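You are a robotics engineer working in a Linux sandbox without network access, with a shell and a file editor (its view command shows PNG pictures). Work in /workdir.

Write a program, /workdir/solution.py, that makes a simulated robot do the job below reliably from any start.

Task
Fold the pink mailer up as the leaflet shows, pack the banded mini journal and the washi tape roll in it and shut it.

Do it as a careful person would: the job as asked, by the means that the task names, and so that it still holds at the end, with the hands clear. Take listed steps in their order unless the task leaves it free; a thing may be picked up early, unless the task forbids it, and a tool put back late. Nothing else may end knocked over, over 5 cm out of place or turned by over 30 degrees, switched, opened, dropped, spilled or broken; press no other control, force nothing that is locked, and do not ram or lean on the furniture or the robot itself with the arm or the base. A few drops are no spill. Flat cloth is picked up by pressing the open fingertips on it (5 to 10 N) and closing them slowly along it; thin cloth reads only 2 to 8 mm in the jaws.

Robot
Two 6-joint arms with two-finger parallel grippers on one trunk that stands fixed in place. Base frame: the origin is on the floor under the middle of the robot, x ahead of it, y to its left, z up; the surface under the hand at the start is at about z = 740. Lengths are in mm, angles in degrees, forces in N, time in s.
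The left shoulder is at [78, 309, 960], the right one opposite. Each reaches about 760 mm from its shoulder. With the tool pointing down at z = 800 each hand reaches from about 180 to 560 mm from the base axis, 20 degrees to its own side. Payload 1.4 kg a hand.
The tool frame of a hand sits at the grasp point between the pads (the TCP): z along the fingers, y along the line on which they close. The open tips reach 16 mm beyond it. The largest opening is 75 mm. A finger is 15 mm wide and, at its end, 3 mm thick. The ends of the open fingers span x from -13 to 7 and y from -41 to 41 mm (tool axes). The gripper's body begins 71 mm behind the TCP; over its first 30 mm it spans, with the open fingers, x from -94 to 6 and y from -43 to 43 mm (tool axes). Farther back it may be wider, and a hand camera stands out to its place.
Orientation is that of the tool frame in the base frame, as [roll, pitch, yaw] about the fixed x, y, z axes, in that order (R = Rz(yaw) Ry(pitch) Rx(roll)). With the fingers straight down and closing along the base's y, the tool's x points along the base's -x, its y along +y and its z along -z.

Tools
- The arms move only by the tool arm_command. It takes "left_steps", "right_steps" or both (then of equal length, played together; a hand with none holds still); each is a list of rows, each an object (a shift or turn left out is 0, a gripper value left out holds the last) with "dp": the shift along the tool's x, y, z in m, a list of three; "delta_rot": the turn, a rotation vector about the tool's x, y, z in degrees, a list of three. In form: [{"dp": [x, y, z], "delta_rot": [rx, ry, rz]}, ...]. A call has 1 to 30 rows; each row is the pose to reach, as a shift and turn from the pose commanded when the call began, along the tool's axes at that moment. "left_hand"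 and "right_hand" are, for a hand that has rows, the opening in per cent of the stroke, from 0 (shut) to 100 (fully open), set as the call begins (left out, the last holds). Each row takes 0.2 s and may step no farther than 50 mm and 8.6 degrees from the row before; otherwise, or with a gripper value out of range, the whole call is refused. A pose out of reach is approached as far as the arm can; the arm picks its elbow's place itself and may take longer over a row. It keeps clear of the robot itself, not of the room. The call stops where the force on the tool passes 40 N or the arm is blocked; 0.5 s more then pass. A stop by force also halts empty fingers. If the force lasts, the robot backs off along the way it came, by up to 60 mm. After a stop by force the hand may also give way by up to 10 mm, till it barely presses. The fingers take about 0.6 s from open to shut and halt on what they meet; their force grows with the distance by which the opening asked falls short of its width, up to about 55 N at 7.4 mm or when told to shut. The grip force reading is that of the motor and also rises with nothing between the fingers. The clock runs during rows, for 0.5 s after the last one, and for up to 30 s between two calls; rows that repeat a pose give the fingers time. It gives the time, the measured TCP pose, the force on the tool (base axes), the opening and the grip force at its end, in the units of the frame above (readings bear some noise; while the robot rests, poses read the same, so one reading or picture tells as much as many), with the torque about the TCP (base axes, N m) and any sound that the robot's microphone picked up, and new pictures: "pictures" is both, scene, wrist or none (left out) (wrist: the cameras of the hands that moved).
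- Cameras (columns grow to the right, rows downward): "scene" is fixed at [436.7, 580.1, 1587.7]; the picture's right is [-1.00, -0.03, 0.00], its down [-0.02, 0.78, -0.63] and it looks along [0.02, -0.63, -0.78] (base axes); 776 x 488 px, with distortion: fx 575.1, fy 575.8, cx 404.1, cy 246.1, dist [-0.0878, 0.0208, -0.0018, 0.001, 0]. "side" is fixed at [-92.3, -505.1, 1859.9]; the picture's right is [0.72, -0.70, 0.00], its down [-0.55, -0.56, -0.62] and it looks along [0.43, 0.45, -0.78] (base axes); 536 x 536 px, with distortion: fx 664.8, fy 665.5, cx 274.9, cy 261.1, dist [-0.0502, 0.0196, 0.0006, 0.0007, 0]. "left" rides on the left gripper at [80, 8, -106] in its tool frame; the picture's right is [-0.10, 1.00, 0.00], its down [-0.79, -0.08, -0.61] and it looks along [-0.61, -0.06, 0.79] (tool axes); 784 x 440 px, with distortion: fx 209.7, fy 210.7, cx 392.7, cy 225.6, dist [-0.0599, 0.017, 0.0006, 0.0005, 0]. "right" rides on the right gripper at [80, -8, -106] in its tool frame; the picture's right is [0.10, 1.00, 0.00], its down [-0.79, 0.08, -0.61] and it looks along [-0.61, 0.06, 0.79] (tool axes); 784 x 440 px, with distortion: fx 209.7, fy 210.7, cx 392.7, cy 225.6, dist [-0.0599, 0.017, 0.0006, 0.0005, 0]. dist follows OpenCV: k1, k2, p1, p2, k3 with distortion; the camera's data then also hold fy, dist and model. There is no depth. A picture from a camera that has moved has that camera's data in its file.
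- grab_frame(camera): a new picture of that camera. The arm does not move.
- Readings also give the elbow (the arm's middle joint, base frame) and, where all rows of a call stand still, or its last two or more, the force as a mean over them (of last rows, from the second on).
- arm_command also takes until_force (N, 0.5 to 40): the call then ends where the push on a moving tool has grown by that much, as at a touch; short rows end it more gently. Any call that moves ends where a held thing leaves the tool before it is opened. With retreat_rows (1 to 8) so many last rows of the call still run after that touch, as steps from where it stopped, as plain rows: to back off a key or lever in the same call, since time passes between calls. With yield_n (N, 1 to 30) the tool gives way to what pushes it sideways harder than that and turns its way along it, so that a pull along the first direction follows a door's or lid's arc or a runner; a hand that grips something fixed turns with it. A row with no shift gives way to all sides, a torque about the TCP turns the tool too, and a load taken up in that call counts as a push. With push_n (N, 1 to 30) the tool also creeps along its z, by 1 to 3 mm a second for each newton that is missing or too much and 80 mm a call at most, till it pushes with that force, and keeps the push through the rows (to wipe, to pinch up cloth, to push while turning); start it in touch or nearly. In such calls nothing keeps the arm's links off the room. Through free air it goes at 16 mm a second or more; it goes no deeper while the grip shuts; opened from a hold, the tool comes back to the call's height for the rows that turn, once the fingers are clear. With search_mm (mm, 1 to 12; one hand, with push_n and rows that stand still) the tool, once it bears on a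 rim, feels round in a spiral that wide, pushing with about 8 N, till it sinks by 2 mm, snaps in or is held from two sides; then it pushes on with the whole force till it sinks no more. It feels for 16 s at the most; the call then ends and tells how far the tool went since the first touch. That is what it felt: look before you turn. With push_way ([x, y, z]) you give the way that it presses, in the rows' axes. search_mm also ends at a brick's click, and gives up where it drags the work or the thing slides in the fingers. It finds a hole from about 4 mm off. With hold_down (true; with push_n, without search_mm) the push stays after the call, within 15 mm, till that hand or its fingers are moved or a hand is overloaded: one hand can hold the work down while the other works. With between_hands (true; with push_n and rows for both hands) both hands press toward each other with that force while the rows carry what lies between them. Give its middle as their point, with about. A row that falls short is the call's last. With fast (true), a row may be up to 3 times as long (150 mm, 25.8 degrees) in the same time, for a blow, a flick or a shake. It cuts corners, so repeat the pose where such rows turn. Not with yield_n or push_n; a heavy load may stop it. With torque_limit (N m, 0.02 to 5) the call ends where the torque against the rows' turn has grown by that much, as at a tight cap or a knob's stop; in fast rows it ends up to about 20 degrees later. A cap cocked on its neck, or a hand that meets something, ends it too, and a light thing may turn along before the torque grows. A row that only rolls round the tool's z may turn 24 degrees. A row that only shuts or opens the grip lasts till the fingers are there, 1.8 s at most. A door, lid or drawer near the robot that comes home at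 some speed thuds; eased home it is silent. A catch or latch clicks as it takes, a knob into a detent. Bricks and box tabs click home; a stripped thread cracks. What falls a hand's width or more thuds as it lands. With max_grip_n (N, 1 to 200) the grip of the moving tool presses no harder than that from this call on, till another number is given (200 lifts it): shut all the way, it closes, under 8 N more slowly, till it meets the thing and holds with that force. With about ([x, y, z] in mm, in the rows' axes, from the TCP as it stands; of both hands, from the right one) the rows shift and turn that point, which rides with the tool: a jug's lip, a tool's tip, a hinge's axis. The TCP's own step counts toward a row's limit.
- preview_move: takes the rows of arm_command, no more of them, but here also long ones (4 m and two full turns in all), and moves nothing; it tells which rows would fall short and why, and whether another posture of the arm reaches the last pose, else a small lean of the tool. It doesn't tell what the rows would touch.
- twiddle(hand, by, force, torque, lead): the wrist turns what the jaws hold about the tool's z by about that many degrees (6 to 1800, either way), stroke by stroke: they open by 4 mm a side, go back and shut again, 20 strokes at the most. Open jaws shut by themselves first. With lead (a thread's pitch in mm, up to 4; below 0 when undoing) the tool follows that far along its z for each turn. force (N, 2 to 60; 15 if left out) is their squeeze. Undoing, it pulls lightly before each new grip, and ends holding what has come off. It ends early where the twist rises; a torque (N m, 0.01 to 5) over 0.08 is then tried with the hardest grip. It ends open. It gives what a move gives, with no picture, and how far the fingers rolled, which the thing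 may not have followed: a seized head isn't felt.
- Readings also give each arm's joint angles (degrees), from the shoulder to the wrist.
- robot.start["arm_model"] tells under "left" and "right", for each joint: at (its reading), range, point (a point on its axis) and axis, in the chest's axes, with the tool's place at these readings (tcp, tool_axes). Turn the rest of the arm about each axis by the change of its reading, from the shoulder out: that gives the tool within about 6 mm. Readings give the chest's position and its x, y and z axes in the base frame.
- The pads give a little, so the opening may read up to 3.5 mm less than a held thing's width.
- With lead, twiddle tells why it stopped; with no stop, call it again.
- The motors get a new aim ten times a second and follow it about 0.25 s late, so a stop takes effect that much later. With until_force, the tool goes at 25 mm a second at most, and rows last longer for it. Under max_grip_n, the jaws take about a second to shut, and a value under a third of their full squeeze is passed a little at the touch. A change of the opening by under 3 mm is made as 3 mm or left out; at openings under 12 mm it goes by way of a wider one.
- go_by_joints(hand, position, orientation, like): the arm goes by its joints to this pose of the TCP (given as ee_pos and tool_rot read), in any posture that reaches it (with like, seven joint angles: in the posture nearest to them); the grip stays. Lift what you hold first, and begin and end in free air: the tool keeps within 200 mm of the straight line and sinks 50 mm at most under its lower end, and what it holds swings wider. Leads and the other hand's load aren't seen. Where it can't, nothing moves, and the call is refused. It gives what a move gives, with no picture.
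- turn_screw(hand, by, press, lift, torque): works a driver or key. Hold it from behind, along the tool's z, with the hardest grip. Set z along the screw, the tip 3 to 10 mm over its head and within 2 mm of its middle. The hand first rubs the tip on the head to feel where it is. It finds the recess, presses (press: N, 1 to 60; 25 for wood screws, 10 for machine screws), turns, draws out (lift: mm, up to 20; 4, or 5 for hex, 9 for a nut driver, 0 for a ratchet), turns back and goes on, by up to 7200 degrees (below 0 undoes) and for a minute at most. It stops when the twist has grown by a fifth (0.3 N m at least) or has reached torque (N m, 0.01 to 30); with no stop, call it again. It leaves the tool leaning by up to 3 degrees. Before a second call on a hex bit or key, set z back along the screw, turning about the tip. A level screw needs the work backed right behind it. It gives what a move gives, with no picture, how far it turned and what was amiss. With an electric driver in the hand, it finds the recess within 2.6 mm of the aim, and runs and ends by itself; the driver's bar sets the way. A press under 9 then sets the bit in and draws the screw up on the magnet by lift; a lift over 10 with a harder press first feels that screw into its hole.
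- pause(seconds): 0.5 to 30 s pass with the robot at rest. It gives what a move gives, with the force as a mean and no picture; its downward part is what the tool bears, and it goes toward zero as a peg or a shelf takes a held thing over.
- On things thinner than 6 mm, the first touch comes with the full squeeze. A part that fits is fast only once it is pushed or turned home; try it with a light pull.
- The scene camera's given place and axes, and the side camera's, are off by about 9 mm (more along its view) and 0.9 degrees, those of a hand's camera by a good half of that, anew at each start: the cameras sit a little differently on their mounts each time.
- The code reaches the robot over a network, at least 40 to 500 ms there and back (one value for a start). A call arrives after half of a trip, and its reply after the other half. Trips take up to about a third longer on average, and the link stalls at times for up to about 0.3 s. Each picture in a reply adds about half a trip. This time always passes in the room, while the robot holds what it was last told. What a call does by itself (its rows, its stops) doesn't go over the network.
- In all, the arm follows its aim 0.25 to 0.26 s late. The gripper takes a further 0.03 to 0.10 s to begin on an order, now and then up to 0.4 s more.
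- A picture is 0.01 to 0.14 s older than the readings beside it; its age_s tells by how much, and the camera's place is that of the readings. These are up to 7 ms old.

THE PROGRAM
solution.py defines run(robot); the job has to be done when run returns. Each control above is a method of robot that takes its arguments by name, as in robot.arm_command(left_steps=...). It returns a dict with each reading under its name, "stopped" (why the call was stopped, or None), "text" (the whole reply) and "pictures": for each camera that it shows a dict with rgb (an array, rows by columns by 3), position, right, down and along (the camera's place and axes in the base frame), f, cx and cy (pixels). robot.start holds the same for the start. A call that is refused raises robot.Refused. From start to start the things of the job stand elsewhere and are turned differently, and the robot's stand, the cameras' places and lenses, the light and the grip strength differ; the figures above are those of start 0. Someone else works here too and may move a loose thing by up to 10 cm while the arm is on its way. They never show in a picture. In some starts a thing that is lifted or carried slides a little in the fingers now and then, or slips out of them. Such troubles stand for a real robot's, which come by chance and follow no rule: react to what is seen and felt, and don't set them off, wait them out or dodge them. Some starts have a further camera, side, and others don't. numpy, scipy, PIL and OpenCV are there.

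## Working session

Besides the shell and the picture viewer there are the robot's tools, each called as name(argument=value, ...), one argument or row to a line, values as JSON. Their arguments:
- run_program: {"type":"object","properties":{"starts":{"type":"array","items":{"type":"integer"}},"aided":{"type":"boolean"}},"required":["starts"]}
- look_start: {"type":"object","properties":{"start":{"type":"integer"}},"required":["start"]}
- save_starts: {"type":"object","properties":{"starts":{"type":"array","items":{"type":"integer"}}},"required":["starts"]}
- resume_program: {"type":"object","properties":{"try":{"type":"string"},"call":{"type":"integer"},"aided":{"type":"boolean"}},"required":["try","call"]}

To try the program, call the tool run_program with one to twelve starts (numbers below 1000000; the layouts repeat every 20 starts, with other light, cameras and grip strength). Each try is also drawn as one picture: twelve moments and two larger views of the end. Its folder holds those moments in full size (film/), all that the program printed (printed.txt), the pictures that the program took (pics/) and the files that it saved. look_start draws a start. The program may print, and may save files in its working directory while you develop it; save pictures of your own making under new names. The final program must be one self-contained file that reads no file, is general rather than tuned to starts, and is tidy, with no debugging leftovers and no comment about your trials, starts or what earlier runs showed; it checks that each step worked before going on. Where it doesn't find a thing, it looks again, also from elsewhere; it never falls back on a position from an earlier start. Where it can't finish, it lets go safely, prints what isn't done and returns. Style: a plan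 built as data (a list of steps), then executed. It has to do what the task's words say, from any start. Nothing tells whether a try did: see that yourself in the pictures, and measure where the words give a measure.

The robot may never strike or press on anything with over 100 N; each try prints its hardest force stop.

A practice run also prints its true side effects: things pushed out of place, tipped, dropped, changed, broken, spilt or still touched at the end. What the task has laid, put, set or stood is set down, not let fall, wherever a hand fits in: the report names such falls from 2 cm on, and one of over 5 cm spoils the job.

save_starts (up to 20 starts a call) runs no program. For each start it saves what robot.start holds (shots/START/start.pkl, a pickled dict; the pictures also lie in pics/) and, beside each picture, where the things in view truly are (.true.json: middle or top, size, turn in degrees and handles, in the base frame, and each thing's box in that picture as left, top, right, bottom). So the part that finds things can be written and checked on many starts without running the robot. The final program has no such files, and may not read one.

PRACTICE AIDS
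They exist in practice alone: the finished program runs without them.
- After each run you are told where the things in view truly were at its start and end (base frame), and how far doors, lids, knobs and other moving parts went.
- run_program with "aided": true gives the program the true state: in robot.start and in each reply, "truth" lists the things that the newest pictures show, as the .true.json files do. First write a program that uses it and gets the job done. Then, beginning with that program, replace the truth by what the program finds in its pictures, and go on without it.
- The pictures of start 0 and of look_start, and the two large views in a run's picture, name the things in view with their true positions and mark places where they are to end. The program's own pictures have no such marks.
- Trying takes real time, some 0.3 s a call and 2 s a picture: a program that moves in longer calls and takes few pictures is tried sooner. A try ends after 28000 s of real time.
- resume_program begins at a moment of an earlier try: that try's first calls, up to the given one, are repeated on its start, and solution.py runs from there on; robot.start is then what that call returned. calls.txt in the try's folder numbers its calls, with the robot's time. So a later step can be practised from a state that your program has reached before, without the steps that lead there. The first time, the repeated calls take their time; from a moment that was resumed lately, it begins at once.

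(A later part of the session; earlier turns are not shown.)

```bash
cd /workdir; sed -n 1,400p src/d_skills.py
```

```text
# ---------------------------------------------------------------- handling the card

WALL = 57.9
SCOOP_PLACE, SCOOP_PIN = (350, 130, -112), (10, -10, 110, 15)


def flap_grip(side, lean=18, ahead=25, depth=20):
    """A grip on a side's inner wall, ahead of its middle, with the camera to the front."""
    return side + ' inner', tip_at((SIDE[side] * ahead, 56.9 - depth, 0), upright(0, lean, SIDE[side]))


def ear_grip(side, wall, lean, height=32, depth=20):
    """A grip on an ear, from its free end, with the camera toward the wall's foot."""
    top = SIDE[side] * (1 if wall == 'front' else -1)
    return '%s %s ear' % (side, wall), tip_at((top * height, 48 - depth, 0), upright(0, -lean, -top))


LID_GRIP = 'lid', tip_at((-55, 78, 0), upright(0, -32, 1))
TUCK_GRIP = 'flap', tip_at((35, 32, 0), upright(0, 40, 1))


# How far each ear is swept and at what height; then, at three angles, the hand's heading, lean and spin.
EAR_SWEEPS = {
    'right back ear': (146, 12, (20, 115, 165), (95, 40, 30), (42, 42, 42), (-97, -80, -85)),
    'right front ear': (137, 12, (20, 115, 165), (78, 80, 105), (44, 42, 35), (0, -35, -75)),
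    'left back ear': (146, 30, (0, 75, 145), (103, 50, 26), (32, 44, 47), (-102, -78, -78)),
    'left front ear': (142, 30, (0, 75, 145), (1, 29, 73), (20, 48, 57), (-91, -33, -45))}

WING_SWEEPS = {'right': ((98, 59, 62), (62, 42, 52), (-115, -122, -128)), 'left': ((102, 62, 46), (37, 45, 48), (-101, -116, -113))}


class FlapEdge:
    """Tool poses at the free edge of a side flap that lies flat, about the two creases at its top."""
    RADIUS, JAWS = 60.4, 44

    def __init__(self, frame, side):
        self.side, self.frame = SIDE[side], Mailer(frame).hinge(side + ' inner') @ shift(y=-3.5)

    def pad(self, width=JAWS):
        return TIP - [0, self.side * width / 2, 0]

    def finger(self, point, force, slope, width):
        turn = rot(z=-self.side * np.interp(slope, [55, 75], [0, 12])) @ upright(slope, 18, self.side)
        return pushing(self.frame @ tip_at(point, turn, self.pad(width)[1]), self.frame[:3, :3] @ force, self.pad(width))

    def beside(self, out, up, thrust=0, press=0):
        """The outer pad on the table beside the edge, or so far from there."""
        return self.finger((25 * self.side, self.RADIUS + out, up - 2.5), (0, -thrust, -press), 83, self.JAWS)

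    def bearing(self, angle, slope, sunk, thrust, width=JAWS):
        """The outer pad bearing the edge, which is raised by angle and has slid up the pad by sunk."""
        spring = 1.2 + 130 * np.radians(min(angle, 11 + 0.45 * angle)) / self.RADIUS
        force = polar(0, spring if thrust else 1, angle + 90) - polar(0, thrust, angle)
        return self.finger(polar(25 * self.side, self.RADIUS, angle) - polar(0, sunk, slope), force, slope, width)

    def under(self, pose):
        return np.hypot(*apply(inv(self.frame) @ pose, self.pad())[1:]) < self.RADIUS - 7


class SideFlap:
    """Tool poses at a side flap, given in its cross-section: outward and upward from the foot of its outer wall."""

    def __init__(self, box, side):
        self.side, self.frame = SIDE[side], box.hinge(side + ' outer')

    def jaws(self, tip, slope, width, force=(0, 0), ahead=None, pinch=0):
        """The inner fingertip at tip, the fingers rising from it at slope; with pinch, that tip bears on the
        inner wall's foot and the other finger on the outer wall's top."""
        pad = TIP + [0, self.side * width / 2, 0]
        turn = upright(slope, np.interp(slope, [25, 50], [10, 31]), self.side)
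        ahead = ahead or np.interp(tip[1], [10, 45], [16, 27])
        T, push = pushing(self.frame @ tip_at((self.side * ahead, *tip), turn, pad[1]), self.frame[:3, :3] @ (0, *force), pad)
        return T, push + np.r_[0, 0, 0, self.frame[:3, 0] * 45 * pinch]

    def astride(self, outer, top, inner, inside, outside, force=0, aside=0):
        """A fingertip on the inner wall and one on the outer, so far from their top, with the creases at these angles."""
        knee = polar(0, WALL, outer) + polar(0, 6.9, outer + top)
        a = (knee + polar(0, inside, outer + top + inner) + polar(0, 1.5, outer + top + inner - 90))[1:]
        span = (polar(0, WALL - outside, outer) + polar(0, 1.5, outer - 90))[1:] - a
        width = np.linalg.norm(span)
        return self.jaws(a + (aside, 0), 90 + np.degrees(np.arctan2(*span[::-1])), width, polar(0, force, outer + 90)[1:]), width


# An item's size, the turns at which it is gripped, how far behind its middle and how hard, and its place across the floor.
Item = namedtuple('Item', 'width length turns offset squeeze place')
ITEMS = {'tape': Item(42, 42, range(0, 360, 15), 2, 10, 32), 'journal': Item(53, 74, (0, 180), 17, 35, -26)}

# For a wall: the stances on the way to its ear, the lean and skew of the bite, the stance of the twist and those after it.
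TWISTS = {'back': ([(360, 220, -98, 35)], 20, 18, (357, 130, -98, 5, -7, 86), [(360, 220, -98, 35)]),
          'front': ([(378, 222, -80, 0, 0, 15), (376, 225, -62, -33)], 40, 8, (340, 115, -101, 20, 5, 115), [(375, 205, -90, 0, 0, 30), (375, 205, -90)])}


class Job(Bench):
    def insist(self, hand, way, within=2):
        """Press on till the fingertips are as far along way as they are aimed."""
        arm = self.rig[hand]
        for _ in range(8):
            if (apply(arm.aim, TIP) - apply(arm.pose, TIP)) @ way < within:
                return
            self.go(hand, arm.pushed(way))

    def scoop_merit(self):
        """A function that tells how easily the left flap is scooped up where the mailer has these frames."""
        frame = on_table(*SCOOP_PLACE)
        edge, (name, grip) = FlapEdge(frame, 'left'), flap_grip('left')
        broken = Mailer(frame).folded({'left top': 94, 'left inner': 6}).panel(name) @ grip
        pin = frame @ tip_at((*SCOOP_PIN[:2], CARD), leaning('right', SCOOP_PIN[2], 35))
        keys = {'left': [edge.beside(0, 0, 11, 4), edge.bearing(26, 72, 2, 8), edge.bearing(36, 48, 12, 4), pushing(broken, apply(rot(z=SCOOP_PLACE[2]), (10, 0, -4)))],
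                'right': [pushing(pin, down(SCOOP_PIN[3]))]}
        keys = {hand: inv(frame) @ [self.rig[hand].order(*key) for key in rows] for hand, rows in keys.items()}
        return lambda frames: np.min([leeways(hand, frames[:, None] @ commands).min(1) for hand, commands in keys.items()], 0)

    def line_up(self):
        """Push the flat mailer to where its left flap can be scooped up."""
        pusher = Pusher(self.eyes.views(), self.room, self.scoop_merit())
        for count in range(12):
            self.look()
            worth = pusher.worth(self.level()[None])[0]
            attainable, push = (worth, None) if worth > 9 else pusher.first_push(self.level(), 12, SCOOP_PLACE)
            print('  worth %.0f of %.0f' % (worth, attainable), place_of(self.box.frame))  #dev
            if worth > max(3.3, attainable - 3 - count / 2):
                return
            require(attainable > 3.3, 'there is no room to push the mailer within reach')
            self.push(*push)
        raise Trouble('the mailer did not come within reach')

    def push(self, way, strides, turn):
        """Land a fingertip beside an edge of the flat mailer and slide it over the table."""
        hand, turn = PUSH_TURNS[turn]

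        def finger(stride, out=0, up=0, press=0, thrust=0):
            frame = self.level() @ PUSH_MOTION[way, stride]
            heading = frame[:3, :3] @ PUSH_WAY[way]
            return pushing(tip_at(apply(frame, PUSH_POINT[way]) - out * heading + (0, 0, up), turn), thrust * heading + down(press))

        self.park(OTHER[hand], 400)
        before = self.level()
        self.reach(hand, finger(0, 12, 40)[0], 0)
        self.look(hand)
        if np.linalg.norm(gap(before, self.level())) > 12:
            return
        self.go(hand, finger(0, 12, 10), speed=60)
        self.rig.settle(hand)
        self.go(hand, finger(0, 12), finger(0, 12, 0, 4), speed=14)
        self.go(hand, *[finger(stride, 0, 0, 4, 3) for stride in range(strides + 1)], speed=45)
        self.rig.learn_lag(hand, 0.6)
        self.go(hand, finger(strides, 0, 0, 2, 3))
        self.rig[hand].lag *= 0.3
        self.go(hand, finger(strides, 4, 3), finger(strides, 12, 50), speed=70)
        self.box = Mailer(self.level() @ PUSH_MOTION[way, strides], self.box.angles)
        print('  pushed', hand, PUSH_POINT[way], strides, 'to', place_of(self.box.frame))  #dev

    def eased(self, box):
        """The mailer moved aside by as little as lets the hands that hold it follow."""
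        def merit(step):
            commands = {hand: self.rig[hand].order(shift(*step) @ box.panel(name) @ grip, np.zeros(6)) for hand, (name, grip) in self.grips.items()}
            return min(3, *[leeway(hand, [T]) for hand, T in commands.items()]) - np.linalg.norm(step) / 12

        if merit((0, 0)) == 3:
            return box
        step = max(product(range(-12, 31, 6), range(-16, 17, 8)), key=merit)
        print('  eased', step, round(merit((0, 0)), 1), round(merit(step), 1))  #dev
        return Mailer(shift(*step) @ box.frame, box.angles)

    def bring(self, *goals, press=0, speed=110, spin=30):
        """Take the mailer through these states with the hands that hold it."""
        paths = {hand: [] for hand in self.grips}
        for goal in goals:
            ends = [gap(self.box.panel(name) @ grip, goal.panel(name) @ grip) for name, grip in self.grips.values()]
            count = 1 + int(max(max(np.linalg.norm(step[:3]) / 40, np.linalg.norm(step[3:]) / 11) for step in ends))
            for state in [self.box.toward(goal, share) for share in np.linspace(0, 1, count + 1)[1:]]:
                self.box = self.eased(state)
                for hand, (name, grip) in self.grips.items():
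                    paths[hand].append(pushing(self.box.panel(name) @ grip, down(press)))
        if not self.rig.move(paths, speed=speed, spin=spin):
            name, grip = self.grips['left']
            self.box = Mailer(self.rig['left'].pose @ inv(self.box.panel(name) @ grip) @ self.box.frame, self.box.angles)
            raise Trouble('an arm was stopped with the mailer in its hand')
        self.check_grips()

    def check_grips(self):
        for hand in self.grips:
            require(self.rig[hand].width > 1, 'the card slipped out of the %s hand' % hand)

    def bite(self, hand, name, grip, width, skew=0, run_up=45):
        """Come in along a panel, or askew to it, and close the jaws on it."""
        def poses():
            bitten = self.box.folded({name: self.box.angles[name] + skew})
            T = bitten.panel(name) @ grip
            return bitten, T, shift(*self.box.panel(name)[:3, 2] * -37 * sin(skew)) @ T

        self.approach(hand, lambda: back_off(poses()[2], run_up), width)
        bitten, T, opened = poses()
        self.go(hand, back_off(opened, run_up))
        self.rig.settle(hand)
        self.go(hand, opened, speed=50)
        self.peek('in', hand)  #dev
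        self.go(hand, opened, T, width=0, max_grip_n=200, dwell=3, speed=40)
        self.box, self.grips[hand] = bitten, (name, grip)
        self.peek('bitten', hand)  #dev
        require(self.rig[hand].width > 1, 'the %s hand missed the %s' % (hand, name))

    def let_go(self, hand):
        T, (width, distance) = self.rig[hand].aim, (40, 70) if self.grips[hand][0] == 'lid' else (30, 45)
        self.go(hand, T, T, back_off(T, distance), width=width, speed=70)
        del self.grips[hand]

    def pin(self, hand, point, turn, force, brace=(0, 0)):
        """Hold the mailer down with the shut fingers."""
        def pose(height):
            return self.level() @ shift(z=height) @ tip_at(point, turn)

        self.approach(hand, lambda: pose(45), 0)
        self.go(hand, pose(10), speed=70)
        self.rig.settle(hand, 1.5)
        self.go(hand, pose(-2), self.bearing_down(hand, pose(0), force, brace), speed=14)
        self.pins.add(hand)
        self.peek('pinned', hand)  #dev

    def bearing_down(self, hand, T, force, brace=(0, 0)):
        """A waypoint that presses down; far out, where the arm is soft, it leans outward a little."""
        outward = T[:3, 3] - [60, -300 * SIDE[hand], T[2, 3]]
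        for slant in np.arange(0, 0.21, 0.04):
            push = self.level()[:3, :3] @ (*brace, -force) + outward / np.linalg.norm(outward) * slant * force
            trail = np.linalg.norm(gap(T, self.rig[hand].order(*pushing(T, push)))[:3])
            if trail < TRAIL:
                break
        return pushing(T, push * min(1, TRAIL / trail))

    def unpin(self, hand):
        T = self.rig[hand].aim
        self.go(hand, shift(z=3) @ T, back_off(shift(z=25) @ T, 45), speed=70)
        self.pins.discard(hand)

    def pin_floor(self, hand, x, y, heading=45, force=17):
        self.pin(hand, (x, y, CARD), leaning(hand, heading, 35), force, (-3 * SIDE[hand], 0))

    def pin_wall(self, hand, y, *turn):
        self.pin(hand, (SIDE[hand] * 85, y, WALL + CARD), leaning(hand, *turn), 15, (-4.5 * SIDE[hand], 0))

    def lift_edge(self, hand, thrust, rows):
        """Land a pad beside a side flap, bear against its edge and go on through rows of bearings. Gives the lag in free air."""
        edge = FlapEdge(self.level(), hand)
        self.go(hand, edge.beside(6, 10), speed=50)
        self.rig.settle(hand, 1)
        free = self.rig[hand].lag.copy()
        self.go(hand, edge.beside(6, -1), edge.beside(6, 0, 0, 4), edge.beside(0, 0, thrust / 2.5, 4), edge.beside(0, 0, thrust, 4), speed=14)
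        for bearings in rows:
            self.go(hand, *[edge.bearing(*bearing) for bearing in bearings], speed=45)
            self.peek('scoop', hand, all=[hand + ' outer', hand + ' top', hand + ' inner'])  #dev
            self.rig.learn_lag(hand, 0.5)
        return free

    def scoop(self, hand):
        """Take hold of a flat side flap: bend its edge up till it stays off the table, then slide a pad in under it."""
        arm = self.rig[hand]
        self.approach(hand, lambda: FlapEdge(self.level(), hand).beside(6, 37)[0], FlapEdge.JAWS)
        for attempt in range(6):
            edge = FlapEdge(self.level(), hand)
            if attempt % 2:
                free = self.lift_edge(hand, 4, [[(9, 80, 4, 4), (18, 70, 7, 3), (26, 58, 10, 3)], [(36, 48, 14, 2)]])
                if edge.under(arm.pose):
                    break
            else:
                free = self.lift_edge(hand, 11, [[(9, 83, 2, 8), (18, 80, 2, 8), (26, 80, 2, 8)], [(42, 78, 2, 7)]])
            arm.lag = free
            self.go(hand, edge.beside(12, 32), speed=50)
            self.look(hand)
        else:
            raise Trouble('the %s flap did not lift' % hand)
        for row in ((44, 48, 20, 2), (50, 52, 22, 0)):
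            self.go(hand, edge.bearing(*row), speed=50)
            self.rig.learn_lag(hand, 0.6)
        self.go(hand, edge.bearing(50, 52, 22, 0, 22), width=22)
        self.box = self.box.folded({hand + ' top': 26, hand + ' inner': 26})
        name, grip = self.grips[hand] = flap_grip(hand)
        self.go(hand, self.box.panel(name) @ grip, width=0, max_grip_n=200, dwell=3)
        arm.lag = free
        self.peek('bitten', hand)  #dev
        require(arm.width > 1, 'the %s hand missed the flap' % hand)

    def lead_flap(self, hand, *rows, speed=50):
        """Lead the side flap in the hand through rows of its three angles, a thrust along its outer wall and a lift."""
        name, grip = self.grips[hand]
        path = []
        for outer, top, inner, thrust, lift in rows:
            self.box = self.box.folded({hand + ' outer': outer, hand + ' top': top, hand + ' inner': inner})
            T = self.box.panel(name) @ grip
            force = self.box.panel(hand + ' outer')[:3, :3] @ (0, -thrust, lift)
            path.append(pushing(T, force, apply(inv(T), self.box.panel(name)[:3, 3])))
        require(self.go(hand, *path, speed=speed), 'the %s arm was stopped at the side flap' % hand)

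    def break_top(self, hand):
        """Of the two creases at a side wall's top, make the outer one give way: the thrust adds to its load."""
        self.lead_flap(hand, (0, 26, 24, 0, -4), (0, 30, 24, 6, -4), (0, 40, 22, 10, -4), speed=40)
        self.lead_flap(hand, *[(0, top, inner, 10, -4) for top, inner in ((52, 18), (64, 14), (76, 11), (88, 8), (94, 6))])
        self.rig.wait(10)
        self.peek('top', hand)  #dev
        self.lead_flap(hand, (0, 82, 8, 0, -1), (0, 52, 6, 0, 0))

    def lift_wall(self, hand):
        """Lift a side's outer wall by its flap, so that a finger fits under it."""
        self.lead_flap(hand, (2, 60, 8, 0, 1), (12, 60, 8, 0, 4), (26, 55, 8, 0, 4), (44, 45, 6, 0, 3))
        self.peek('lifted', hand)  #dev
        self.lead_flap(hand, (24, 46, 9, 0, 0))
        self.let_go(hand)

    def stand_wall(self, hand):
        """Push a side's outer wall upright with the shut fingers."""
        def finger(angle, force=0, aside=0):
            tip = (polar(0, 47, angle) + polar(0, 5, angle - 90))[1:] + (aside, 0)
            return SideFlap(self.box, hand).jaws(tip, np.interp(angle, [20, 90], [28, 55]), 0, polar(0, force, angle + 90)[1:], 12)

        start = self.box.angles[hand + ' outer'] - 3
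        self.reach(hand, back_off(finger(start, aside=25)[0], 30), 0)
        self.go(hand, finger(start, aside=25), speed=60)
        self.rig.settle(hand)
        free = self.rig[hand].lag.copy()
        for rows in (((start, 0), (30, 3), (45, 4), (60, 4)), ((75, 3), (89, 3))):
            self.go(hand, *[finger(max(angle, start), force) for angle, force in rows], speed=50)
            self.rig.learn_lag(hand, 0.6)
        self.go(hand, finger(89, 3))
        self.rig.wait(10)
        self.peek('stood', hand)  #dev
        self.rig[hand].lag = free
        self.go(hand, finger(70), finger(50), finger(40, aside=25), speed=60)
        self.box = self.box.folded({hand + ' outer': 51})

    def poke_ear(self, hand, wall):
        """Sweep an ear round its upright crease with the shut fingers."""
        s, t, name = SIDE[hand], 1 if wall == 'back' else -1, '%s %s ear' % (hand, wall)
        goal, height, angles, *turns = EAR_SWEEPS[name]
        arm = self.rig[hand]

        def finger(angle, radius=33, force=0):
            C = self.box.hinge(name)
            point = apply(C, polar(-s * t * height, radius, angle) - polar(0, 5, angle + 90))
            point[2] = max(point[2], TABLE + 12)
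            turn = rot(z=place_of(self.box.frame)[2]) @ leaning(hand, *[np.interp(angle, angles, row) for row in turns])
            return pushing(tip_at(point, turn) @ shift(x=4), C[:3, :3] @ polar(0, force, angle + 90))

        self.approach(hand, lambda: back_off(finger(-30, 45)[0], 25), 0)
        self.go(hand, finger(-30, 45), speed=60)
        self.rig.settle(hand, 2)
        free = arm.lag.copy()
        for angle in (0, 20, 40, 60, 85, 110, goal - 10, goal):
            self.go(hand, finger(angle, force=1.5), speed=60)
            self.rig.learn_lag(hand, 0.6)
        self.peek('poked', hand)  #dev
        self.rig.wait(15)
        arm.lag = free
        self.go(hand, *[finger(a) for a in (120, 100, 85, 65)], finger(50, 45), back_off(finger(45, 55)[0], 40), speed=70)
        self.box = self.box.folded({name: 82})

    def take_lid(self, hand):
        """Take the lid by its corner, and draw the back wall upright by it."""
        name, grip = LID_GRIP
        straight = self.box.folded({'back': 88, 'lid': 0})
        T = straight.panel(name) @ grip
        opened = shift(*apply(self.box.panel(name) @ grip, TIP - [0, 0, 30]) - apply(T, TIP - [0, 0, 30])) @ T
        self.reach(hand, back_off(opened, 60), 62)
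        self.rig.settle(hand, 2)
        self.go(hand, opened, speed=60)
        self.go(hand, opened, pushing(T, down(2)), width=0, max_grip_n=200, dwell=3, speed=60)
        require(self.rig[hand].width > 1, 'the left hand missed the lid')
        self.box, self.grips[hand] = straight, LID_GRIP
        self.look()

    def steady_back(self, hand, *place):
        """Hold the back wall upright, and the mailer down, by the lid."""
        self.take_lid(hand)
        self.bring(self.stand(self.box.folded({'back': 89, 'lid': 9}), *place), press=-1, speed=60)
        self.bring(self.box, press=7)

    def right_front(self):
        """Push the front wall upright; it stays close to that."""
        def finger(angle, force=0, off=4):
            P = self.box.folded({'front': angle}).panel('front')
            turn = rot(z=place_of(self.box.frame)[2]) @ leaning('right', 45, 25, 50)
            return pushing(tip_at(apply(P, (-45, 45, -off)), turn), P[:3, 2] * force)

        start = self.box.angles['front']
        self.reach('right', finger(start, off=20)[0], 0)
        self.rig.settle('right', 2)
        self.go('right', finger(85, 0.5), finger(96, 0.5), speed=25, dwell=2)
        self.peek('front', 'right')  #dev
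        self.go('right', finger(start, off=20), speed=20)
        self.box = self.box.folded({'front': 85})

    def roll_wall(self, hand):
        """With a finger on either side, roll a side's inner wall over the ears and squeeze it till its tab is in the slot."""
        flap, arm = SideFlap(self.box, hand), self.rig[hand]
        (ready, _), width = flap.astride(55, 70, 14, 42, 20, aside=45)
        self.reach(hand, ready, width)
        self.rig.settle(hand)
        free = arm.lag.copy()
        for rows in ([(55, 70, 14, 42, 20, 1, 20), (57, 70, 14, 42, 20, 1), (70, 70, 14, 42, 20, 1)],
                     [(80, 70, 14, 42, 20, 1), (86, 70, 16, 41, 20, 1)]):
```

```bash
cd /workdir; sed -n 401,740p src/d_skills.py
```

```text
            self.go(hand, *[flap.astride(*row)[0] for row in rows], speed=50)
            self.rig.learn_lag(hand, 0.5)
        self.peek('up', hand)  #dev
        for row in ((82, 20, 42, 26), (90, 32, 42, 32), (92, 48, 42, 37), (92, 64, 42, 40)):
            pose, width = flap.astride(89, *row, 1)
            self.go(hand, pose, speed=30, width=width, max_grip_n=200, dwell=2)
            self.rig.learn_lag(hand, 0.4)
        self.peek('over', hand)  #dev
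        arm.lag = free
        self.go(hand, flap.jaws((-31, 11), 90, 33), width=33, speed=25, dwell=1)
        self.rig.learn_lag(hand, 0.6)
        self.box = self.box.folded({hand + ' outer': 90, hand + ' top': 76, hand + ' inner': 103, hand + ' front ear': 90, hand + ' back ear': 90})
        self.go(hand, flap.jaws((-14.5, 16), 91, 22, pinch=2), width=22, speed=15, dwell=2)
        self.peek('w22', hand)  #dev
        arm.lag = free
        self.seat_tab(hand)
        self.box = self.box.folded({hand + ' top': 93, hand + ' inner': 86, 'front': 88})
        self.look(hand)
        require(hand + ' inner' in locked(self.box), 'the %s wall sprang back' % hand)
        self.press_wall(hand)

    def press_wall(self, hand):
        """Push a rolled wall all the way down from above."""
        def finger(height, force=0):
            return SideFlap(self.box, hand).jaws((-3.5, height), 90, 0, (0, -force), 15)

        self.go(hand, finger(72), width=0, speed=40, dwell=3)
        self.rig.settle(hand, 1)
        self.go(hand, finger(58), finger(59, 14), speed=14, dwell=3)
        self.peek('pressed', hand, all=['front', 'back', hand + ' outer', hand + ' top', hand + ' inner'])  #dev
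        self.go(hand, finger(63), finger(90), speed=50)

    def seat_tab(self, hand):
        """Pinch the foot of a rolled wall over its slot and stroke it down."""
        flap, arm, clicks = SideFlap(self.box, hand), self.rig[hand], self.rig.clicks

        def pinch(height, force, pinch=0):
            return flap.jaws((-8, height), 91, 9, (0, -force), pinch=pinch)

        for attempt in range(3):
            for width in (5, 11, 8):
                self.go(hand, pinch(17, 2, 2), width=width, speed=15, dwell=3)
            require(arm.width < 12, 'the %s wall did not close on its ears' % hand)
            self.peek('shut', hand, all=[hand + ' outer', hand + ' top', hand + ' inner'])  #dev
            self.go(hand, pinch(16, 6, 7), pinch(12, 15, 7), speed=15, dwell=3)
            self.peek('slid', hand, all=[hand + ' outer', hand + ' top', hand + ' inner'])  #dev
            self.go(hand, pinch(12, 2, 2), speed=30)
            middle = apply(inv(flap.frame) @ arm.pose, TIP - [0, 0, 26])[1]
            self.box = Mailer(shift(*flap.frame[:3, 1] * (middle + 3.2)) @ self.box.frame, self.box.angles)
            flap = SideFlap(self.box, hand)
            if self.rig.clicks > clicks:
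                break
            self.go(hand, flap.jaws((-10, 17), 91, 13), width=13, speed=30, dwell=2)
        self.go(hand, flap.jaws((-16.5, 14), 90, 26), width=26, speed=60, dwell=1)
        self.peek('open', hand)  #dev
        self.go(hand, flap.jaws((-16.5, 68), 90, 26, ahead=28), speed=50)

    def take_flap(self, hand):
        """Take a side flap by its inner wall."""
        if hand in self.grips:
            return
        if self.box.corners_of(hand + ' inner')[:, 2].max() > TABLE + 30:
            self.bite(hand, *flap_grip(hand), 30)
        else:
            self.scoop(hand)

    def crease_flap(self, hand):
        self.take_flap(hand)
        self.break_top(hand)

    def twist_wall(self, wall):
        """With an ear in the right hand, bend its wall far over; the left hand turns the rest of the mailer against it."""
        ear, (before, lean, skew, stance, after) = 'right %s ear' % wall, TWISTS[wall]
        way = [self.stand(self.box, *place) for place in before]
        way[-1] = way[-1].toward(self.stand(self.box, *after[0]), max(0, self.box.angles[wall] / 86))
        if wall == 'back':
            self.bring(self.box.placed(*place_of(self.box.frame), 20))
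        self.bring(*way)
        self.look()
        slip = np.linalg.norm(gap(self.grips['left'][1], flap_grip('left')[1])[3:])
        print('  slip %.1f' % slip)  #dev
        require(slip < 9, 'the mailer slid in the fingers')
        self.bite('right', *ear_grip('right', wall, lean), 55, skew)
        self.bring(self.box.folded({wall: 160, ear: -8}).placed(*stance))
        self.peek('twisted', 'right')  #dev
        self.rig.wait(22)
        self.bring(*[self.stand(self.box.folded({wall: 86, ear: 0}), *place) for place in after])
        self.let_go('right')

    def prepare_wall(self, hand):
        creased = self.box.angles[hand + ' top'] > 32
        self.take_flap(hand)
        if not creased:
            self.break_top(hand)
        self.lift_wall(hand)

    def roll_right_wall(self):
        self.right_front()
        self.roll_wall('right')

    def fetch(self, *place):
        """Unless the mailer is at this place, slide it there by its lid; the lid is left leaning back a little."""
        off = gap(self.box.frame, self.stand(self.box, *place).frame)
        if np.linalg.norm(off[:2]) < 30 and abs(off[5]) < 9:
            return
        if 'left' not in self.grips or self.grips['left'][0] != 'lid':
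            self.change_hold((Job.take_lid, 'left'))
        self.park('right')
        self.bring(self.stand(self.box.folded({'lid': 2}), *place), press=-1)
        self.look()
        self.rig.learn_lag('left')
        self.bring(self.stand(self.box, *place), press=-1)
        self.rig['left'].lag *= 0.3
        self.bring(self.box, press=6)
        self.bring(self.box.folded({'lid': -16}), press=6, speed=60)
        self.peek('leant', 'left')  #dev
        self.bring(self.box.folded({'lid': -3}), press=1, speed=60)

    def seek_item(self, name, views, middle, span):
        """How clearly the views show an item near middle, and the frame under it."""
        found = []
        for base in (4, 0):
            score, frame = PATTERNS[name].seek(views, 16 + base, middle, span, self.box)
            if (self.room(frame[:3, 3], ['board']) < 0) == (base > 0):
                found.append((score, shift(z=base) @ frame))
        return max(found, key=lambda row: row[0], default=(0, frame))

    def grasp(self, name, frame):
        """The pose in which the right hand takes an item most easily."""
        item, card = ITEMS[name], cKDTree(self.box.dots())

        def pose(turn, lean):
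            return frame @ rot(z=turn) @ tip_at((0, -item.offset, 4), leaning('right', 0, lean))

        def ease(way):
            poses = [shift(z=z) @ pose(*way) for z in (0, 45)]
            q = inverse('right', np.array(poses))[0]
            room = self.rig.clearance('right', q, lambda points: np.minimum(card.query(points)[0], self.room(points, ['leaflet'])))[:, -32:].min()
            return min(12, leeway('right', poses), room) + way[1] / 10 - abs(q[0, 5]) / 100

        return pose(*max(product(item.turns, (29, 22, 15)), key=ease))

    def pick(self, name):
        item = ITEMS[name]
        middle = self.fixtures['board'][:2, 3]
        frame = self.spot(name, lambda views: self.seek_item(name, views, middle, 200), middle, 90)
        for _ in range(4):
            self.reach('right', shift(z=45) @ self.grasp(name, frame), STROKE)
            self.go('right', self.rig['right'].aim)
            score, seen = self.seek_item(name, self.eyes.views(), frame[:2, 3], 30)
            print('  hover', round(score, 2), place_of(seen))  #dev
            require(score > 0.6, 'the %s is no longer there' % name)
            T, frame = self.grasp(name, seen), seen
            if np.linalg.norm(gap(shift(z=45) @ T, self.rig['right'].aim)) < 25:
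                break
        self.go('right', shift(z=45) @ T, shift(z=20) @ T, speed=70)
        self.rig.settle('right', 1)
        self.go('right', T, speed=25)
        self.go('right', T, width=0, max_grip_n=item.squeeze, dwell=7)
        print('  gripped', name, self.rig['right'].width)  #dev
        self.taken = T
        self.go('right', shift(z=35) @ T, speed=70)

    def pack(self, name):
        """Set an item down on the floor; it is carried low, and the hand leans to the front, away from the lid."""
        hand, item, arm = 'right', ITEMS[name], self.rig['right']

        def over(height, x=item.place):
            return self.level() @ tip_at((x, -19 - height / 20, CARD + 4 + height), leaning(hand, 0, 29))

        def carry(*poses, speed):
            require(abs(arm.width - item.width) < 6, 'the %s is not in the hand' % name)
            require(self.go(hand, *poses, speed=speed), 'the arm was stopped with the %s in its hand' % name)
            require(abs(arm.width - item.width) < 6, 'the %s slipped out of the hand' % name)

        self.pick(name)
        gate = over(36, 155)
        halfway = forward(hand, inverse(hand, np.array([arm.aim, gate]))[0].mean(0))[0]
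        middle = (apply(arm.aim, TIP) + apply(gate, TIP)) / 2 + self.level()[:3, 0] * 25
        carry(shift(*middle - apply(halfway, TIP)) @ halfway, gate, speed=120)
        self.look(hand)
        carry(over(36, 155), over(74, 140), over(74), over(45), speed=100)
        self.rig.settle(hand)
        carry(over(12), speed=50)
        self.rig.settle(hand, 1)
        carry(over(-1), over(-1), speed=14)
        self.peek('down', hand)  #dev
        self.taken = None
        self.go(hand, over(0), width=item.width + 7, dwell=3)
        self.go(hand, over(75), shift(z=15) @ back_off(over(75), 30), speed=60)

    def pin_contents(self, hand, *turn):
        self.pin(hand, (-12, -10, CARD + 16), leaning(hand, *turn), 15)

    def fold_wing(self, hand, goal=158):
        """Sweep a wing of the upright lid round, nearly onto the lid, with the shut fingers."""
        s, name, arm = SIDE[hand], hand + ' wing', self.rig[hand]

        def finger(angle, radius=40, force=0):
            C = self.box.hinge(name)
            turn = rot(z=place_of(self.box.frame)[2]) @ leaning(hand, *[np.interp(angle, (0, 80, 155), row) for row in WING_SWEEPS[hand]])
            point = apply(C, polar(-s * 48, radius, angle) - polar(0, 5, angle + 90))
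            return pushing(tip_at(point, turn) @ shift(x=4), C[:3, :3] @ polar(0, force, angle + 90))

        self.approach(hand, lambda: back_off(finger(-25, 45)[0], 25), 0)
        self.go(hand, finger(-25, 45), speed=60)
        self.rig.settle(hand, 2)
        free = arm.lag.copy()
        for angle in (0, 20, 40, 60, 85, 110, 135, goal - 10, goal):
            self.go(hand, finger(angle, force=2), speed=60)
            self.peek('wing %d' % angle, hand, 'scene side', all=['back', 'lid', name])  #dev
            require(self.rig.learn_lag(hand, 0.6) < 20, 'the %s is caught' % name)
        self.rig.wait(22)
        arm.lag = free
        self.go(hand, *[finger(a) for a in (135, 115, 95, 75)], finger(65, 50), back_off(finger(65, 55)[0], 40), speed=70)
        self.box = self.box.folded({name: 90})

    def bend_tuck(self, hand, goal=122):
        """Bend the tuck flap in the jaws as far as the wrist turns, and then on with one finger."""
        (name, grip), arm = TUCK_GRIP, self.rig[hand]

        def finger(angle, width, force):
            P = self.box.folded({'lid': 2, name: angle}).panel(name)
            turn = self.box.hinge(name) @ upright(np.interp(angle, (80, 130), (74, 66)), 40, 1)
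            turn[:3, 3] = 0
            drag = (60 - force * (32 + 100 * cos(angle))) / (100 * sin(angle)) if force else 0
            return pushing(tip_at(apply(P, (35, 32, -1.5)), turn, -width / 2), P[:3, :3] @ (0, drag, force), TIP - [0, width / 2, 0])

        self.bite(hand, name, grip, 40, 18, 32)
        for angle, force in ((25, 4), (50, 3.5), (78, 2.5)):
            self.box = self.box.folded({name: angle})
            T = self.box.panel(name) @ grip
            self.go(hand, pushing(T, self.box.panel('lid')[:3, 2] * -force, apply(inv(T), self.box.panel(name)[:3, 3])), speed=50)
            self.peek('tuck', hand)  #dev
        self.grips.pop(hand)
        for angle, width, force in ((80, 3, 4), (84, 9, 6), (90, 16, 6), (98, 26, 5.5), (goal, 28, 5)):
            self.go(hand, finger(angle, width, force), width=width, speed=40)
            self.peek('tuck %d' % angle, hand, all=['lid', 'flap'])  #dev
        self.insist(hand, self.box.folded({name: goal}).panel(name)[:3, 2])
        self.peek('bent', hand, all=['lid', 'flap'])  #dev
        self.rig.wait(4)
        self.go(hand, finger(90, 28, 3), finger(60, 28, 0), back_off(finger(52, 28, 0)[0], 50), speed=50)
        self.box = self.box.folded({name: 70})

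    def shut_lid(self, hand, x=15, lean=46):
        """With a finger on the tuck flap and one on the lid, lead the flap in behind the front wall and press the lid down."""
        arm, rest = self.rig[hand], self.box.angles

        def jaws(point, tilt, across, force):
            T = self.level() @ tip_at(point, rot(x=90) @ upright(tilt, lean, 1), across)
            return pushing(T, down(force))

        def on(name, along, lid, flap=0):
            return apply(Mailer(shift(), rest).folded({'lid': lid, 'flap': flap}).panel(name), (x, along, -1.5))

        def astride(lid, flap, force, off=0):
            tilt = max(-12, lid + flap / 2 - 90)
            width = min(48, (35 * sin(flap) + 1.5 * (1 - cos(flap))) / cos(lid - tilt))
            return jaws(on('flap', 35, lid, flap) + (0, 0, off), tilt, width / 2, force), width

        (ready, _), width = astride(rest['lid'], rest['flap'], 0, 25)
        self.reach(hand, ready, width)
        self.look(hand)
        self.go(hand, astride(rest['lid'], rest['flap'], 0, 8)[0], speed=40)
        self.rig.settle(hand, 1)
        free = arm.lag.copy()
        for row in ((6, 70, 2), (9, 80, 3.5), (13, 90, 4.5), (20, 99, 5), (30, 106, 5), (42, 112, 4.5), (52, 115, 4), (60, 116, 4), (67, 115, 4)):
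            pose, width = astride(*row)
            self.go(hand, pose, width=width, max_grip_n=200, speed=35)
            self.rig.learn_lag(hand, 0.6)
            self.peek('tuck %s' % (row,), hand, all=['lid', 'flap'])  #dev
        for lid, tilt, width, force in ((69, 27, 44, 3), (72, 12, 56, 4), (84, 0, 62, 5)):
            self.go(hand, jaws(on('lid', 67, lid), tilt, -width / 2, force), width=width, speed=25)
            self.peek('down %d' % lid, hand, all=['lid', 'flap'])  #dev
        arm.lag = free
        self.go(hand, jaws(on('lid', 67, 92), 0, -31, 10), speed=14, dwell=2)
        self.peek('down', hand, all=['lid', 'flap'])  #dev
        self.rig.wait(20)
        self.box = self.box.folded({'lid': 90, 'flap': 90})
        self.go(hand, jaws(on('lid', 67, 90), 0, -31, 0), jaws(on('lid', 67, 90) + (0, 0, 50), 0, -31, 0), speed=40)
        self.peek('shut', hand, all=['lid', 'flap'])  #dev

    def wait_clear(self):
        self.rig.wait(20)

    def change_hold(self, hold):
        """End the present hold, park the free hands and take up the new one."""
        old, self.hold = self.hold, hold
        if old and old[1] in self.grips:
            self.let_go(old[1])
        elif old and old[1] in self.pins:
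            self.unpin(old[1])
        for hand in HANDS:
            if hand not in self.grips and not (hold and hand == hold[1]):
                self.park(hand)
        if hold:
            if old and old[1] == hold[1]:
                self.look()
            hold[0](self, *hold[1:])

    def withdraw(self, hand):
        """Stop pressing, open the jaws a little if they hold something, and draw the fingers out."""
        arm = self.rig[hand]
        arm.lag, T = 0.3 * arm.lag, arm.pose
        self.go(hand, T, speed=60)
        self.go(hand, T, width=min(STROKE, arm.width + 15 * (arm.width > 1)), max_grip_n=200, dwell=2)
        way = [back_off(T, 45), shift(z=35) @ back_off(T, 45)]
        self.go(hand, *[pose if leeway(hand, [pose]) > 0 else shift(z=20) @ T for pose in way], speed=60)
        self.grips.pop(hand, None)
        self.pins.discard(hand)

    def regroup(self):
        """After trouble: put down what is held, take both hands away and look."""
        if self.taken is not None and self.rig['right'].width > 10:
            self.reach('right', shift(z=35) @ self.taken)
            self.go('right', shift(z=10) @ self.taken, speed=60)
            self.go('right', self.taken, speed=14)
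        self.taken = None
        for hand in [hand for hand in self.grips if self.rig[hand].width <= 1 or hand == 'right']:
            self.withdraw(hand)
        if self.grips:
            self.look()
            with suppress(Trouble):
                self.bring(self.stand(self.box, *place_of(self.box.frame)), speed=60)
        for hand in sorted(HANDS, key=lambda hand: hand in self.pins):
            self.withdraw(hand)
        self.hold = None
        if self.eyes.calibrated:
            self.look()
            self.change_hold(None)
            self.look()
```

```bash
cd /workdir; cat src/e_plan.py src/dev.py; cat r.py
```

```text
# ---------------------------------------------------------------- the plan
# A step's place is how the mailer is brought to where the hands can work on it, and its hold how one hand keeps it
# there. Place, hold and action are each a method of Job with its arguments. folds are the least angles that the
# creases must be seen to have afterwards.

Step = namedtuple('Step', 'title place hold action folds')

LINED_UP = Job.line_up,
ON_THE_LEFT = Job.fetch, 378, 205, -89
IN_THE_MIDDLE = Job.fetch, 400, 92, -87

BY_FLAP = Job.take_flap, 'left'
BY_LID = Job.steady_back, 'left', 378, 200, -88
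FLAT_ON_TABLE = Job.pin_floor, 'right', *SCOOP_PIN
LEFT_ON_FLOOR = Job.pin_floor, 'left', -30, -21
RIGHT_ON_FLOOR = Job.pin_floor, 'right', 25, -15, 60
LEFT_ON_WALL = Job.pin_wall, 'left', -5, 54, 48, -59
RIGHT_ON_WALL = Job.pin_wall, 'right', -12, 85, 35, 35
LEFT_ON_CONTENTS = Job.pin_contents, 'left', 68, 30, 31
RIGHT_ON_CONTENTS = Job.pin_contents, 'right', 80, 41, 29

PLAN = [
    Step('survey', None, None, (Job.survey,), {}),
    Step('scoop1', LINED_UP, FLAT_ON_TABLE, (Job.crease_flap, 'left'), {'left top': 32}),
    Step('back', None, BY_FLAP, (Job.twist_wall, 'back'), {'back': 58}),
    Step('front', None, BY_FLAP, (Job.twist_wall, 'front'), {'front': 66}),
    Step('rbe', ON_THE_LEFT, LEFT_ON_FLOOR, (Job.poke_ear, 'right', 'back'), {'right back ear': 68}),
    Step('rfe', ON_THE_LEFT, LEFT_ON_FLOOR, (Job.poke_ear, 'right', 'front'), {'right front ear': 68}),
    Step('scoop2', ON_THE_LEFT, LEFT_ON_FLOOR, (Job.prepare_wall, 'right'), {'right top': 30, 'right outer': 10}),
    Step('stand', ON_THE_LEFT, LEFT_ON_FLOOR, (Job.stand_wall, 'right'), {'right outer': 36}),
    Step('roll', None, BY_LID, (Job.roll_right_wall,), {'right outer': 85, 'right inner': 80}),
    Step('lbe', IN_THE_MIDDLE, RIGHT_ON_FLOOR, (Job.poke_ear, 'left', 'back'), {'left back ear': 68}),
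    Step('lfe', IN_THE_MIDDLE, RIGHT_ON_FLOOR, (Job.poke_ear, 'left', 'front'), {'left front ear': 68}),
    Step('lift', IN_THE_MIDDLE, RIGHT_ON_FLOOR, (Job.prepare_wall, 'left'), {'left outer': 10}),
    Step('stand2', IN_THE_MIDDLE, RIGHT_ON_FLOOR, (Job.stand_wall, 'left'), {'left outer': 36}),
    Step('roll2', IN_THE_MIDDLE, RIGHT_ON_WALL, (Job.roll_wall, 'left'), {'left outer': 85, 'left inner': 80}),
    Step('pack1', IN_THE_MIDDLE, None, (Job.pack, 'tape'), {}),
    Step('pack2', IN_THE_MIDDLE, None, (Job.pack, 'journal'), {}),
    Step('wing1', IN_THE_MIDDLE, RIGHT_ON_CONTENTS, (Job.fold_wing, 'left'), {'left wing': 80}),
    Step('wing2', IN_THE_MIDDLE, LEFT_ON_CONTENTS, (Job.fold_wing, 'right'), {'right wing': 80}),
    Step('bend', None, LEFT_ON_WALL, (Job.bend_tuck, 'right'), {'flap': 56}),
    Step('shut', None, LEFT_ON_WALL, (Job.shut_lid, 'right'), {'lid': 84}),
    Step('end', None, None, (Job.wait_clear,), {'lid': 84}),
]
ATTEMPTS = 4


def shortfall(job, step):
    """The creases that are not folded as far as the step asks."""
    return [name for name, least in step.folds.items() if job.box.angles[name] < least]


def perform(job, step):
    if step.place:
        step.place[0](job, *step.place[1:])
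    if step.hold != job.hold:
        job.change_hold(step.hold)
    step.action[0](job, *step.action[1:])
    job.look()
    require(not shortfall(job, step), 'not folded far enough: ' + ', '.join(shortfall(job, step)))


def execute(job, plan):
    """Do the steps in turn. After trouble, go back to any whose folds have sprung open. Gives the steps that are not done."""
    waiting, troubles = list(plan), Counter()
    while waiting and max(troubles.values(), default=0) < ATTEMPTS:
        step = waiting[0]
        job.step = step.title  #dev
        try:
            perform(job, step)
            waiting.remove(step)
            job.mark(step.title)  #dev
        except (Trouble, job.rig.robot.Refused) as trouble:
            print('%s: %s' % (step.title, trouble))
            job.mark('TROUBLE ' + step.title); job.troubles.append(step.title)  #dev
            troubles[step.title] += 1
            with suppress(Trouble, job.rig.robot.Refused):
                job.regroup()
            job.mark('regrouped')  #dev
            waiting = [other for other in plan[max(0, plan.index(step) - 4):-1] if (shortfall(job, other) if other.folds else other in waiting)] + plan[-1:]
    return waiting


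def run(robot):
    undone = execute(Job(robot), PLAN)
    print('Not done: ' + '; '.join(step.title for step in undone) if undone else 'The mailer is folded, packed and shut.')


# ---------------------------------------------------------------- development only
import pickle, os, sys, time, builtins, traceback
np.set_printoptions(precision=1, suppress=True, linewidth=200)
def print(*a):
    with open('log.txt','a') as f: builtins.print(*a,file=f)
def things(r):
    t=r.get('truth')
    if isinstance(t,dict): t=t.get('things',t)
    return {x['name']:x for x in t or []}
def tname(n):
    return 'pink mailer '+{'front':'front wall','back':'back wall','lid':'lid','flap':'tuck flap'}.get(n,n.replace('wing','lid wing').replace('outer','outer wall').replace('inner','inner wall').replace('top','wall top'))
def short(n): return ''.join(w[0] for w in n.split()) if ' ' in n else n
def true_box(t,box):
    from scipy.optimize import least_squares
    known=[n for n in CREASES if tname(n) in t]; ang={n:t[tname(n)]['now'] if n in known else box.angles[n] for n in CREASES}
    free=[n for n in CREASES if n not in known]
    def make(x): return Mailer(nudged(box.frame,x[:6]),{**ang,**{n:ang[n]+v for n,v in zip(free,x[6:])}})
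    def res(x):
        M=make(x); P=M.panels(); r=[0.02*x]
        if 'pink mailer' in t: r.append(apply(M.frame,[0,0,1.5])-t['pink mailer']['centre']-[0,0,0.3])
        for n in known:
            c=t[tname(n)]; H=P[n]; p=np.array(c['pivot'])-H[:3,3]+[0,0,0.3]; ax=np.array(c['axis'])
            r+=[(p@H[:3,1:3])*0.7,60*np.cross(ax,H[:3,0])]
        return np.concatenate(r)
    return make(least_squares(res,np.zeros(6+len(free)),diff_step=None,x_scale=1,max_nfev=6).x),known
class Spy:
    def __init__(s,robot,n=0): s.r=robot; s.n=n; s.start=robot.start; s.Refused=robot.Refused; s.truth={}
    def __getattr__(s,k):
        def f(**a):
            r=getattr(s.r,k)(**a); s.n+=1
            if k=='grab_frame': s.truth.update(things(r))
            if r.get('stopped'):
                h='left' if 'left hand' in r['stopped'] else 'right'; print(s.n,'STOP',r['stopped'][:70] if 'left the tool' in r['stopped'] else (r['stopped'][:260],r[h+'_ee_pos'],r[h+'_contact_force'],r[h+'_joint angles']))
            for l in r['text'].split('\n'):
                if 'out of reach' in l:
                    h=l.split()[0]; print(s.n,'!! out of reach',h,l[l.find('(row'):][:90],r.get(h+'_ee_pos'),r.get(h+'_tool_rot'))
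                elif 'sound' in l or 'heard' in l: print(s.n,'!!',l[:150])
            return r
        return f
def pack_view(v): return dict(pic={**{k:x for k,x in v.picture.items() if k!='rgb'}},png=cv2.imencode('.png',v.picture['rgb'])[1],pose=v.pose.copy(),doubt=v.doubt,balls=v.balls,white=v.white)
PEEK=''; CHEAT=True
class DevJob(Job):
    def __init__(s,robot,state=None):
        if state: Eyes.__init__=lambda e,rig: setattr(e,'rig',rig)
        Job.__init__(s,Spy(robot)); s.gauge=np.eye(4); s.step=''; s.hold=None; s.cheats=0
        if state:
            d=pickle.load(open('/workdir/runs/%s/st_%d.pkl'%state,'rb')); s.rig.robot.n=state[1]
            for h in HANDS: s.rig[h].__dict__.update(d[h])
            s.box=s.seen=Mailer(d['frame'],d['angles']); s.__dict__.update(d['more']); s.eyes.__dict__.update(d['eyes'])
        raw=s.eyes.views
        def views(*a,**k):
            s.rig.robot.truth={}; V=raw(*a,**k); s.shots=[pack_view(v) for v in V]; return V
        s.eyes.views=views
    def mark(s,tag=''):
        n=s.rig.robot.n; d={h:s.rig[h].__dict__ for h in HANDS}
        d.update(frame=s.box.frame,angles=s.box.angles,more={k:v for k,v in s.__dict__.items() if k not in ('rig','box','seen','eyes','shots','hold')}|{'hold':s.hold and (s.hold[0].__name__,)+s.hold[1:]},eyes={k:v for k,v in s.eyes.__dict__.items() if k not in ('rig','views')})
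        pickle.dump(d,open('st_%d.pkl'%n,'wb')); print('MARK',n,tag,'t=%.0f'%s.rig.reply['time'],s.box.stance().round().astype(int),' '.join('%s=%.0f'%(short(n),a) for n,a in s.box.angles.items() if abs(a)>2))
    def true(s):
        M,known=true_box(s.rig.robot.truth,Mailer(inv(s.gauge)@s.box.frame,s.box.angles)); return Mailer(s.gauge@M.frame,M.angles),known
    def diff(s,M,known,all=None,least=2.5):
        o=['%s%s%.0f%s'%(short(n),'=' if n in known else '~',M.angles[n],'' if all else '(%.0f)'%s.box.angles[n]) for n in (all or CREASES) if all or abs(M.angles[n]-s.box.angles[n])>=least]
        d=gap(np.eye(4),inv(s.box.frame)@M.frame)
        if np.abs(d).max()>=1.5: o.append('off %s'%d.round().astype(int))
        return o,d
    def peek(s,tag='',hand=None,cam='scene',all=None):
        o=[]
        if PEEK=='all' or s.step in PEEK.split():
            s.rig.robot.truth={}
            for c in cam.split(): s.rig.robot.grab_frame(camera=c)
            o=s.diff(*s.true(),all)[0]
        for h in (hand or '').split():
            a=s.rig[h]; R=s.box.frame[:3,:3].T
            o.append('| err %s F %s w %.1f'%(R@(apply(a.pose,TIP)-apply(a.aim,TIP)),R@a.force,a.width))
        print(' ',s.rig.robot.n,tag,' '.join(o))
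    def survey(s):
        Job.survey(s)
        if s.rig.robot.truth:
            s.gauge=np.eye(4); M=true_box(s.rig.robot.truth,s.box)[0]; M=true_box(s.rig.robot.truth,M)[0].placed(*place_of(M.frame)); s.gauge=s.box.frame@inv(M.frame); print('  gauge',place_of(s.box.frame)-place_of(M.frame),'miss',s.eyes.miss.std().round(2))
    def look(s,hand=None):
        prior,before,grips=s.box,s.seen,dict(s.grips); Job.look(s,hand)
        if not s.rig.robot.truth: return
        M,known=s.true(); o,d=s.diff(M,known,least=4); n=s.rig.robot.n
        pickle.dump(dict(shots=s.shots,prior=(prior.frame,prior.angles),before=(before.frame,before.angles),true=(M.frame,M.angles),known=known,held=bool(grips),grip=next((s.rig[h].pose for h in grips),None),hand=hand,step=s.step),open('look_%04d.pkl'%n,'wb'))
        e={k:np.linalg.norm(M.corners_of(k)-s.box.corners_of(k),axis=1).max() for k in known+['floor']}; k=max(e,key=e.get); far=e['floor']>5
        print(' ',n,'look %.0f %s'%(e[k],short(k)),' '.join(o),'CHEAT'*bool(CHEAT and e[k]>7))
        if CHEAT and e[k]>7:
            s.cheats+=1; s.box=Mailer(M.frame if far else s.box.frame,M.angles)
            if not s.grips: s.box=s.box.placed(*place_of(s.box.frame))
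            s.seen=s.box; s.grips={h:(k,inv(s.box.panel(k))@s.rig[h].pose) for h,(k,_) in s.grips.items()}
def play(robot,state=None,first=None,last=None):
    j=DevJob(robot,state); names=[p.title for p in PLAN]; t0=time.time(); j.troubles=[]
    i0=names.index(first) if first else 0; i1=names.index(last)+1 if last else len(PLAN)
    if isinstance(j.hold,tuple): j.hold=(getattr(Job,j.hold[0]),)+j.hold[1:]
    plan=[p._replace(action=(DevJob.survey,)) if p.title=='survey' else p for p in PLAN[i0:i1]]
    try:
        SETUP(j); left=execute(j,plan); t=j.rig.robot.truth
        builtins.print('LEFT '+left[0].title if left else 'done',j.troubles,j.cheats,'cheats',j.rig.clicks,'clicks %.0fs'%(time.time()-t0))
    except Exception as e:
        print(traceback.format_exc()[-900:]); builtins.print('CRASH',j.step,j.rig.robot.n,repr(e)[:80]); j.eyes.views()
def SETUP(j): pass
import sys,glob,re
# r.py RUN [pattern]: digest of the logs of a batch
for d in sorted(glob.glob('/workdir/runs/%s_start*'%sys.argv[1]),key=lambda x:int(x.split('start')[-1])):
    try: L=open(d+'/log.txt').read().split('\n')
    except: continue
    pat=sys.argv[2] if len(sys.argv)>2 else r'^\w+: |TROUBLE|regrouped|STOP(?!.*left the tool)|out of reach|thud|look (1[0-9]|[2-9][0-9])|Error'
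    print('==',d.split('/')[-1]); [print(l[:int(sys.argv[3]) if len(sys.argv)>3 else 170]) for l in L if re.search(pat,l)]
```

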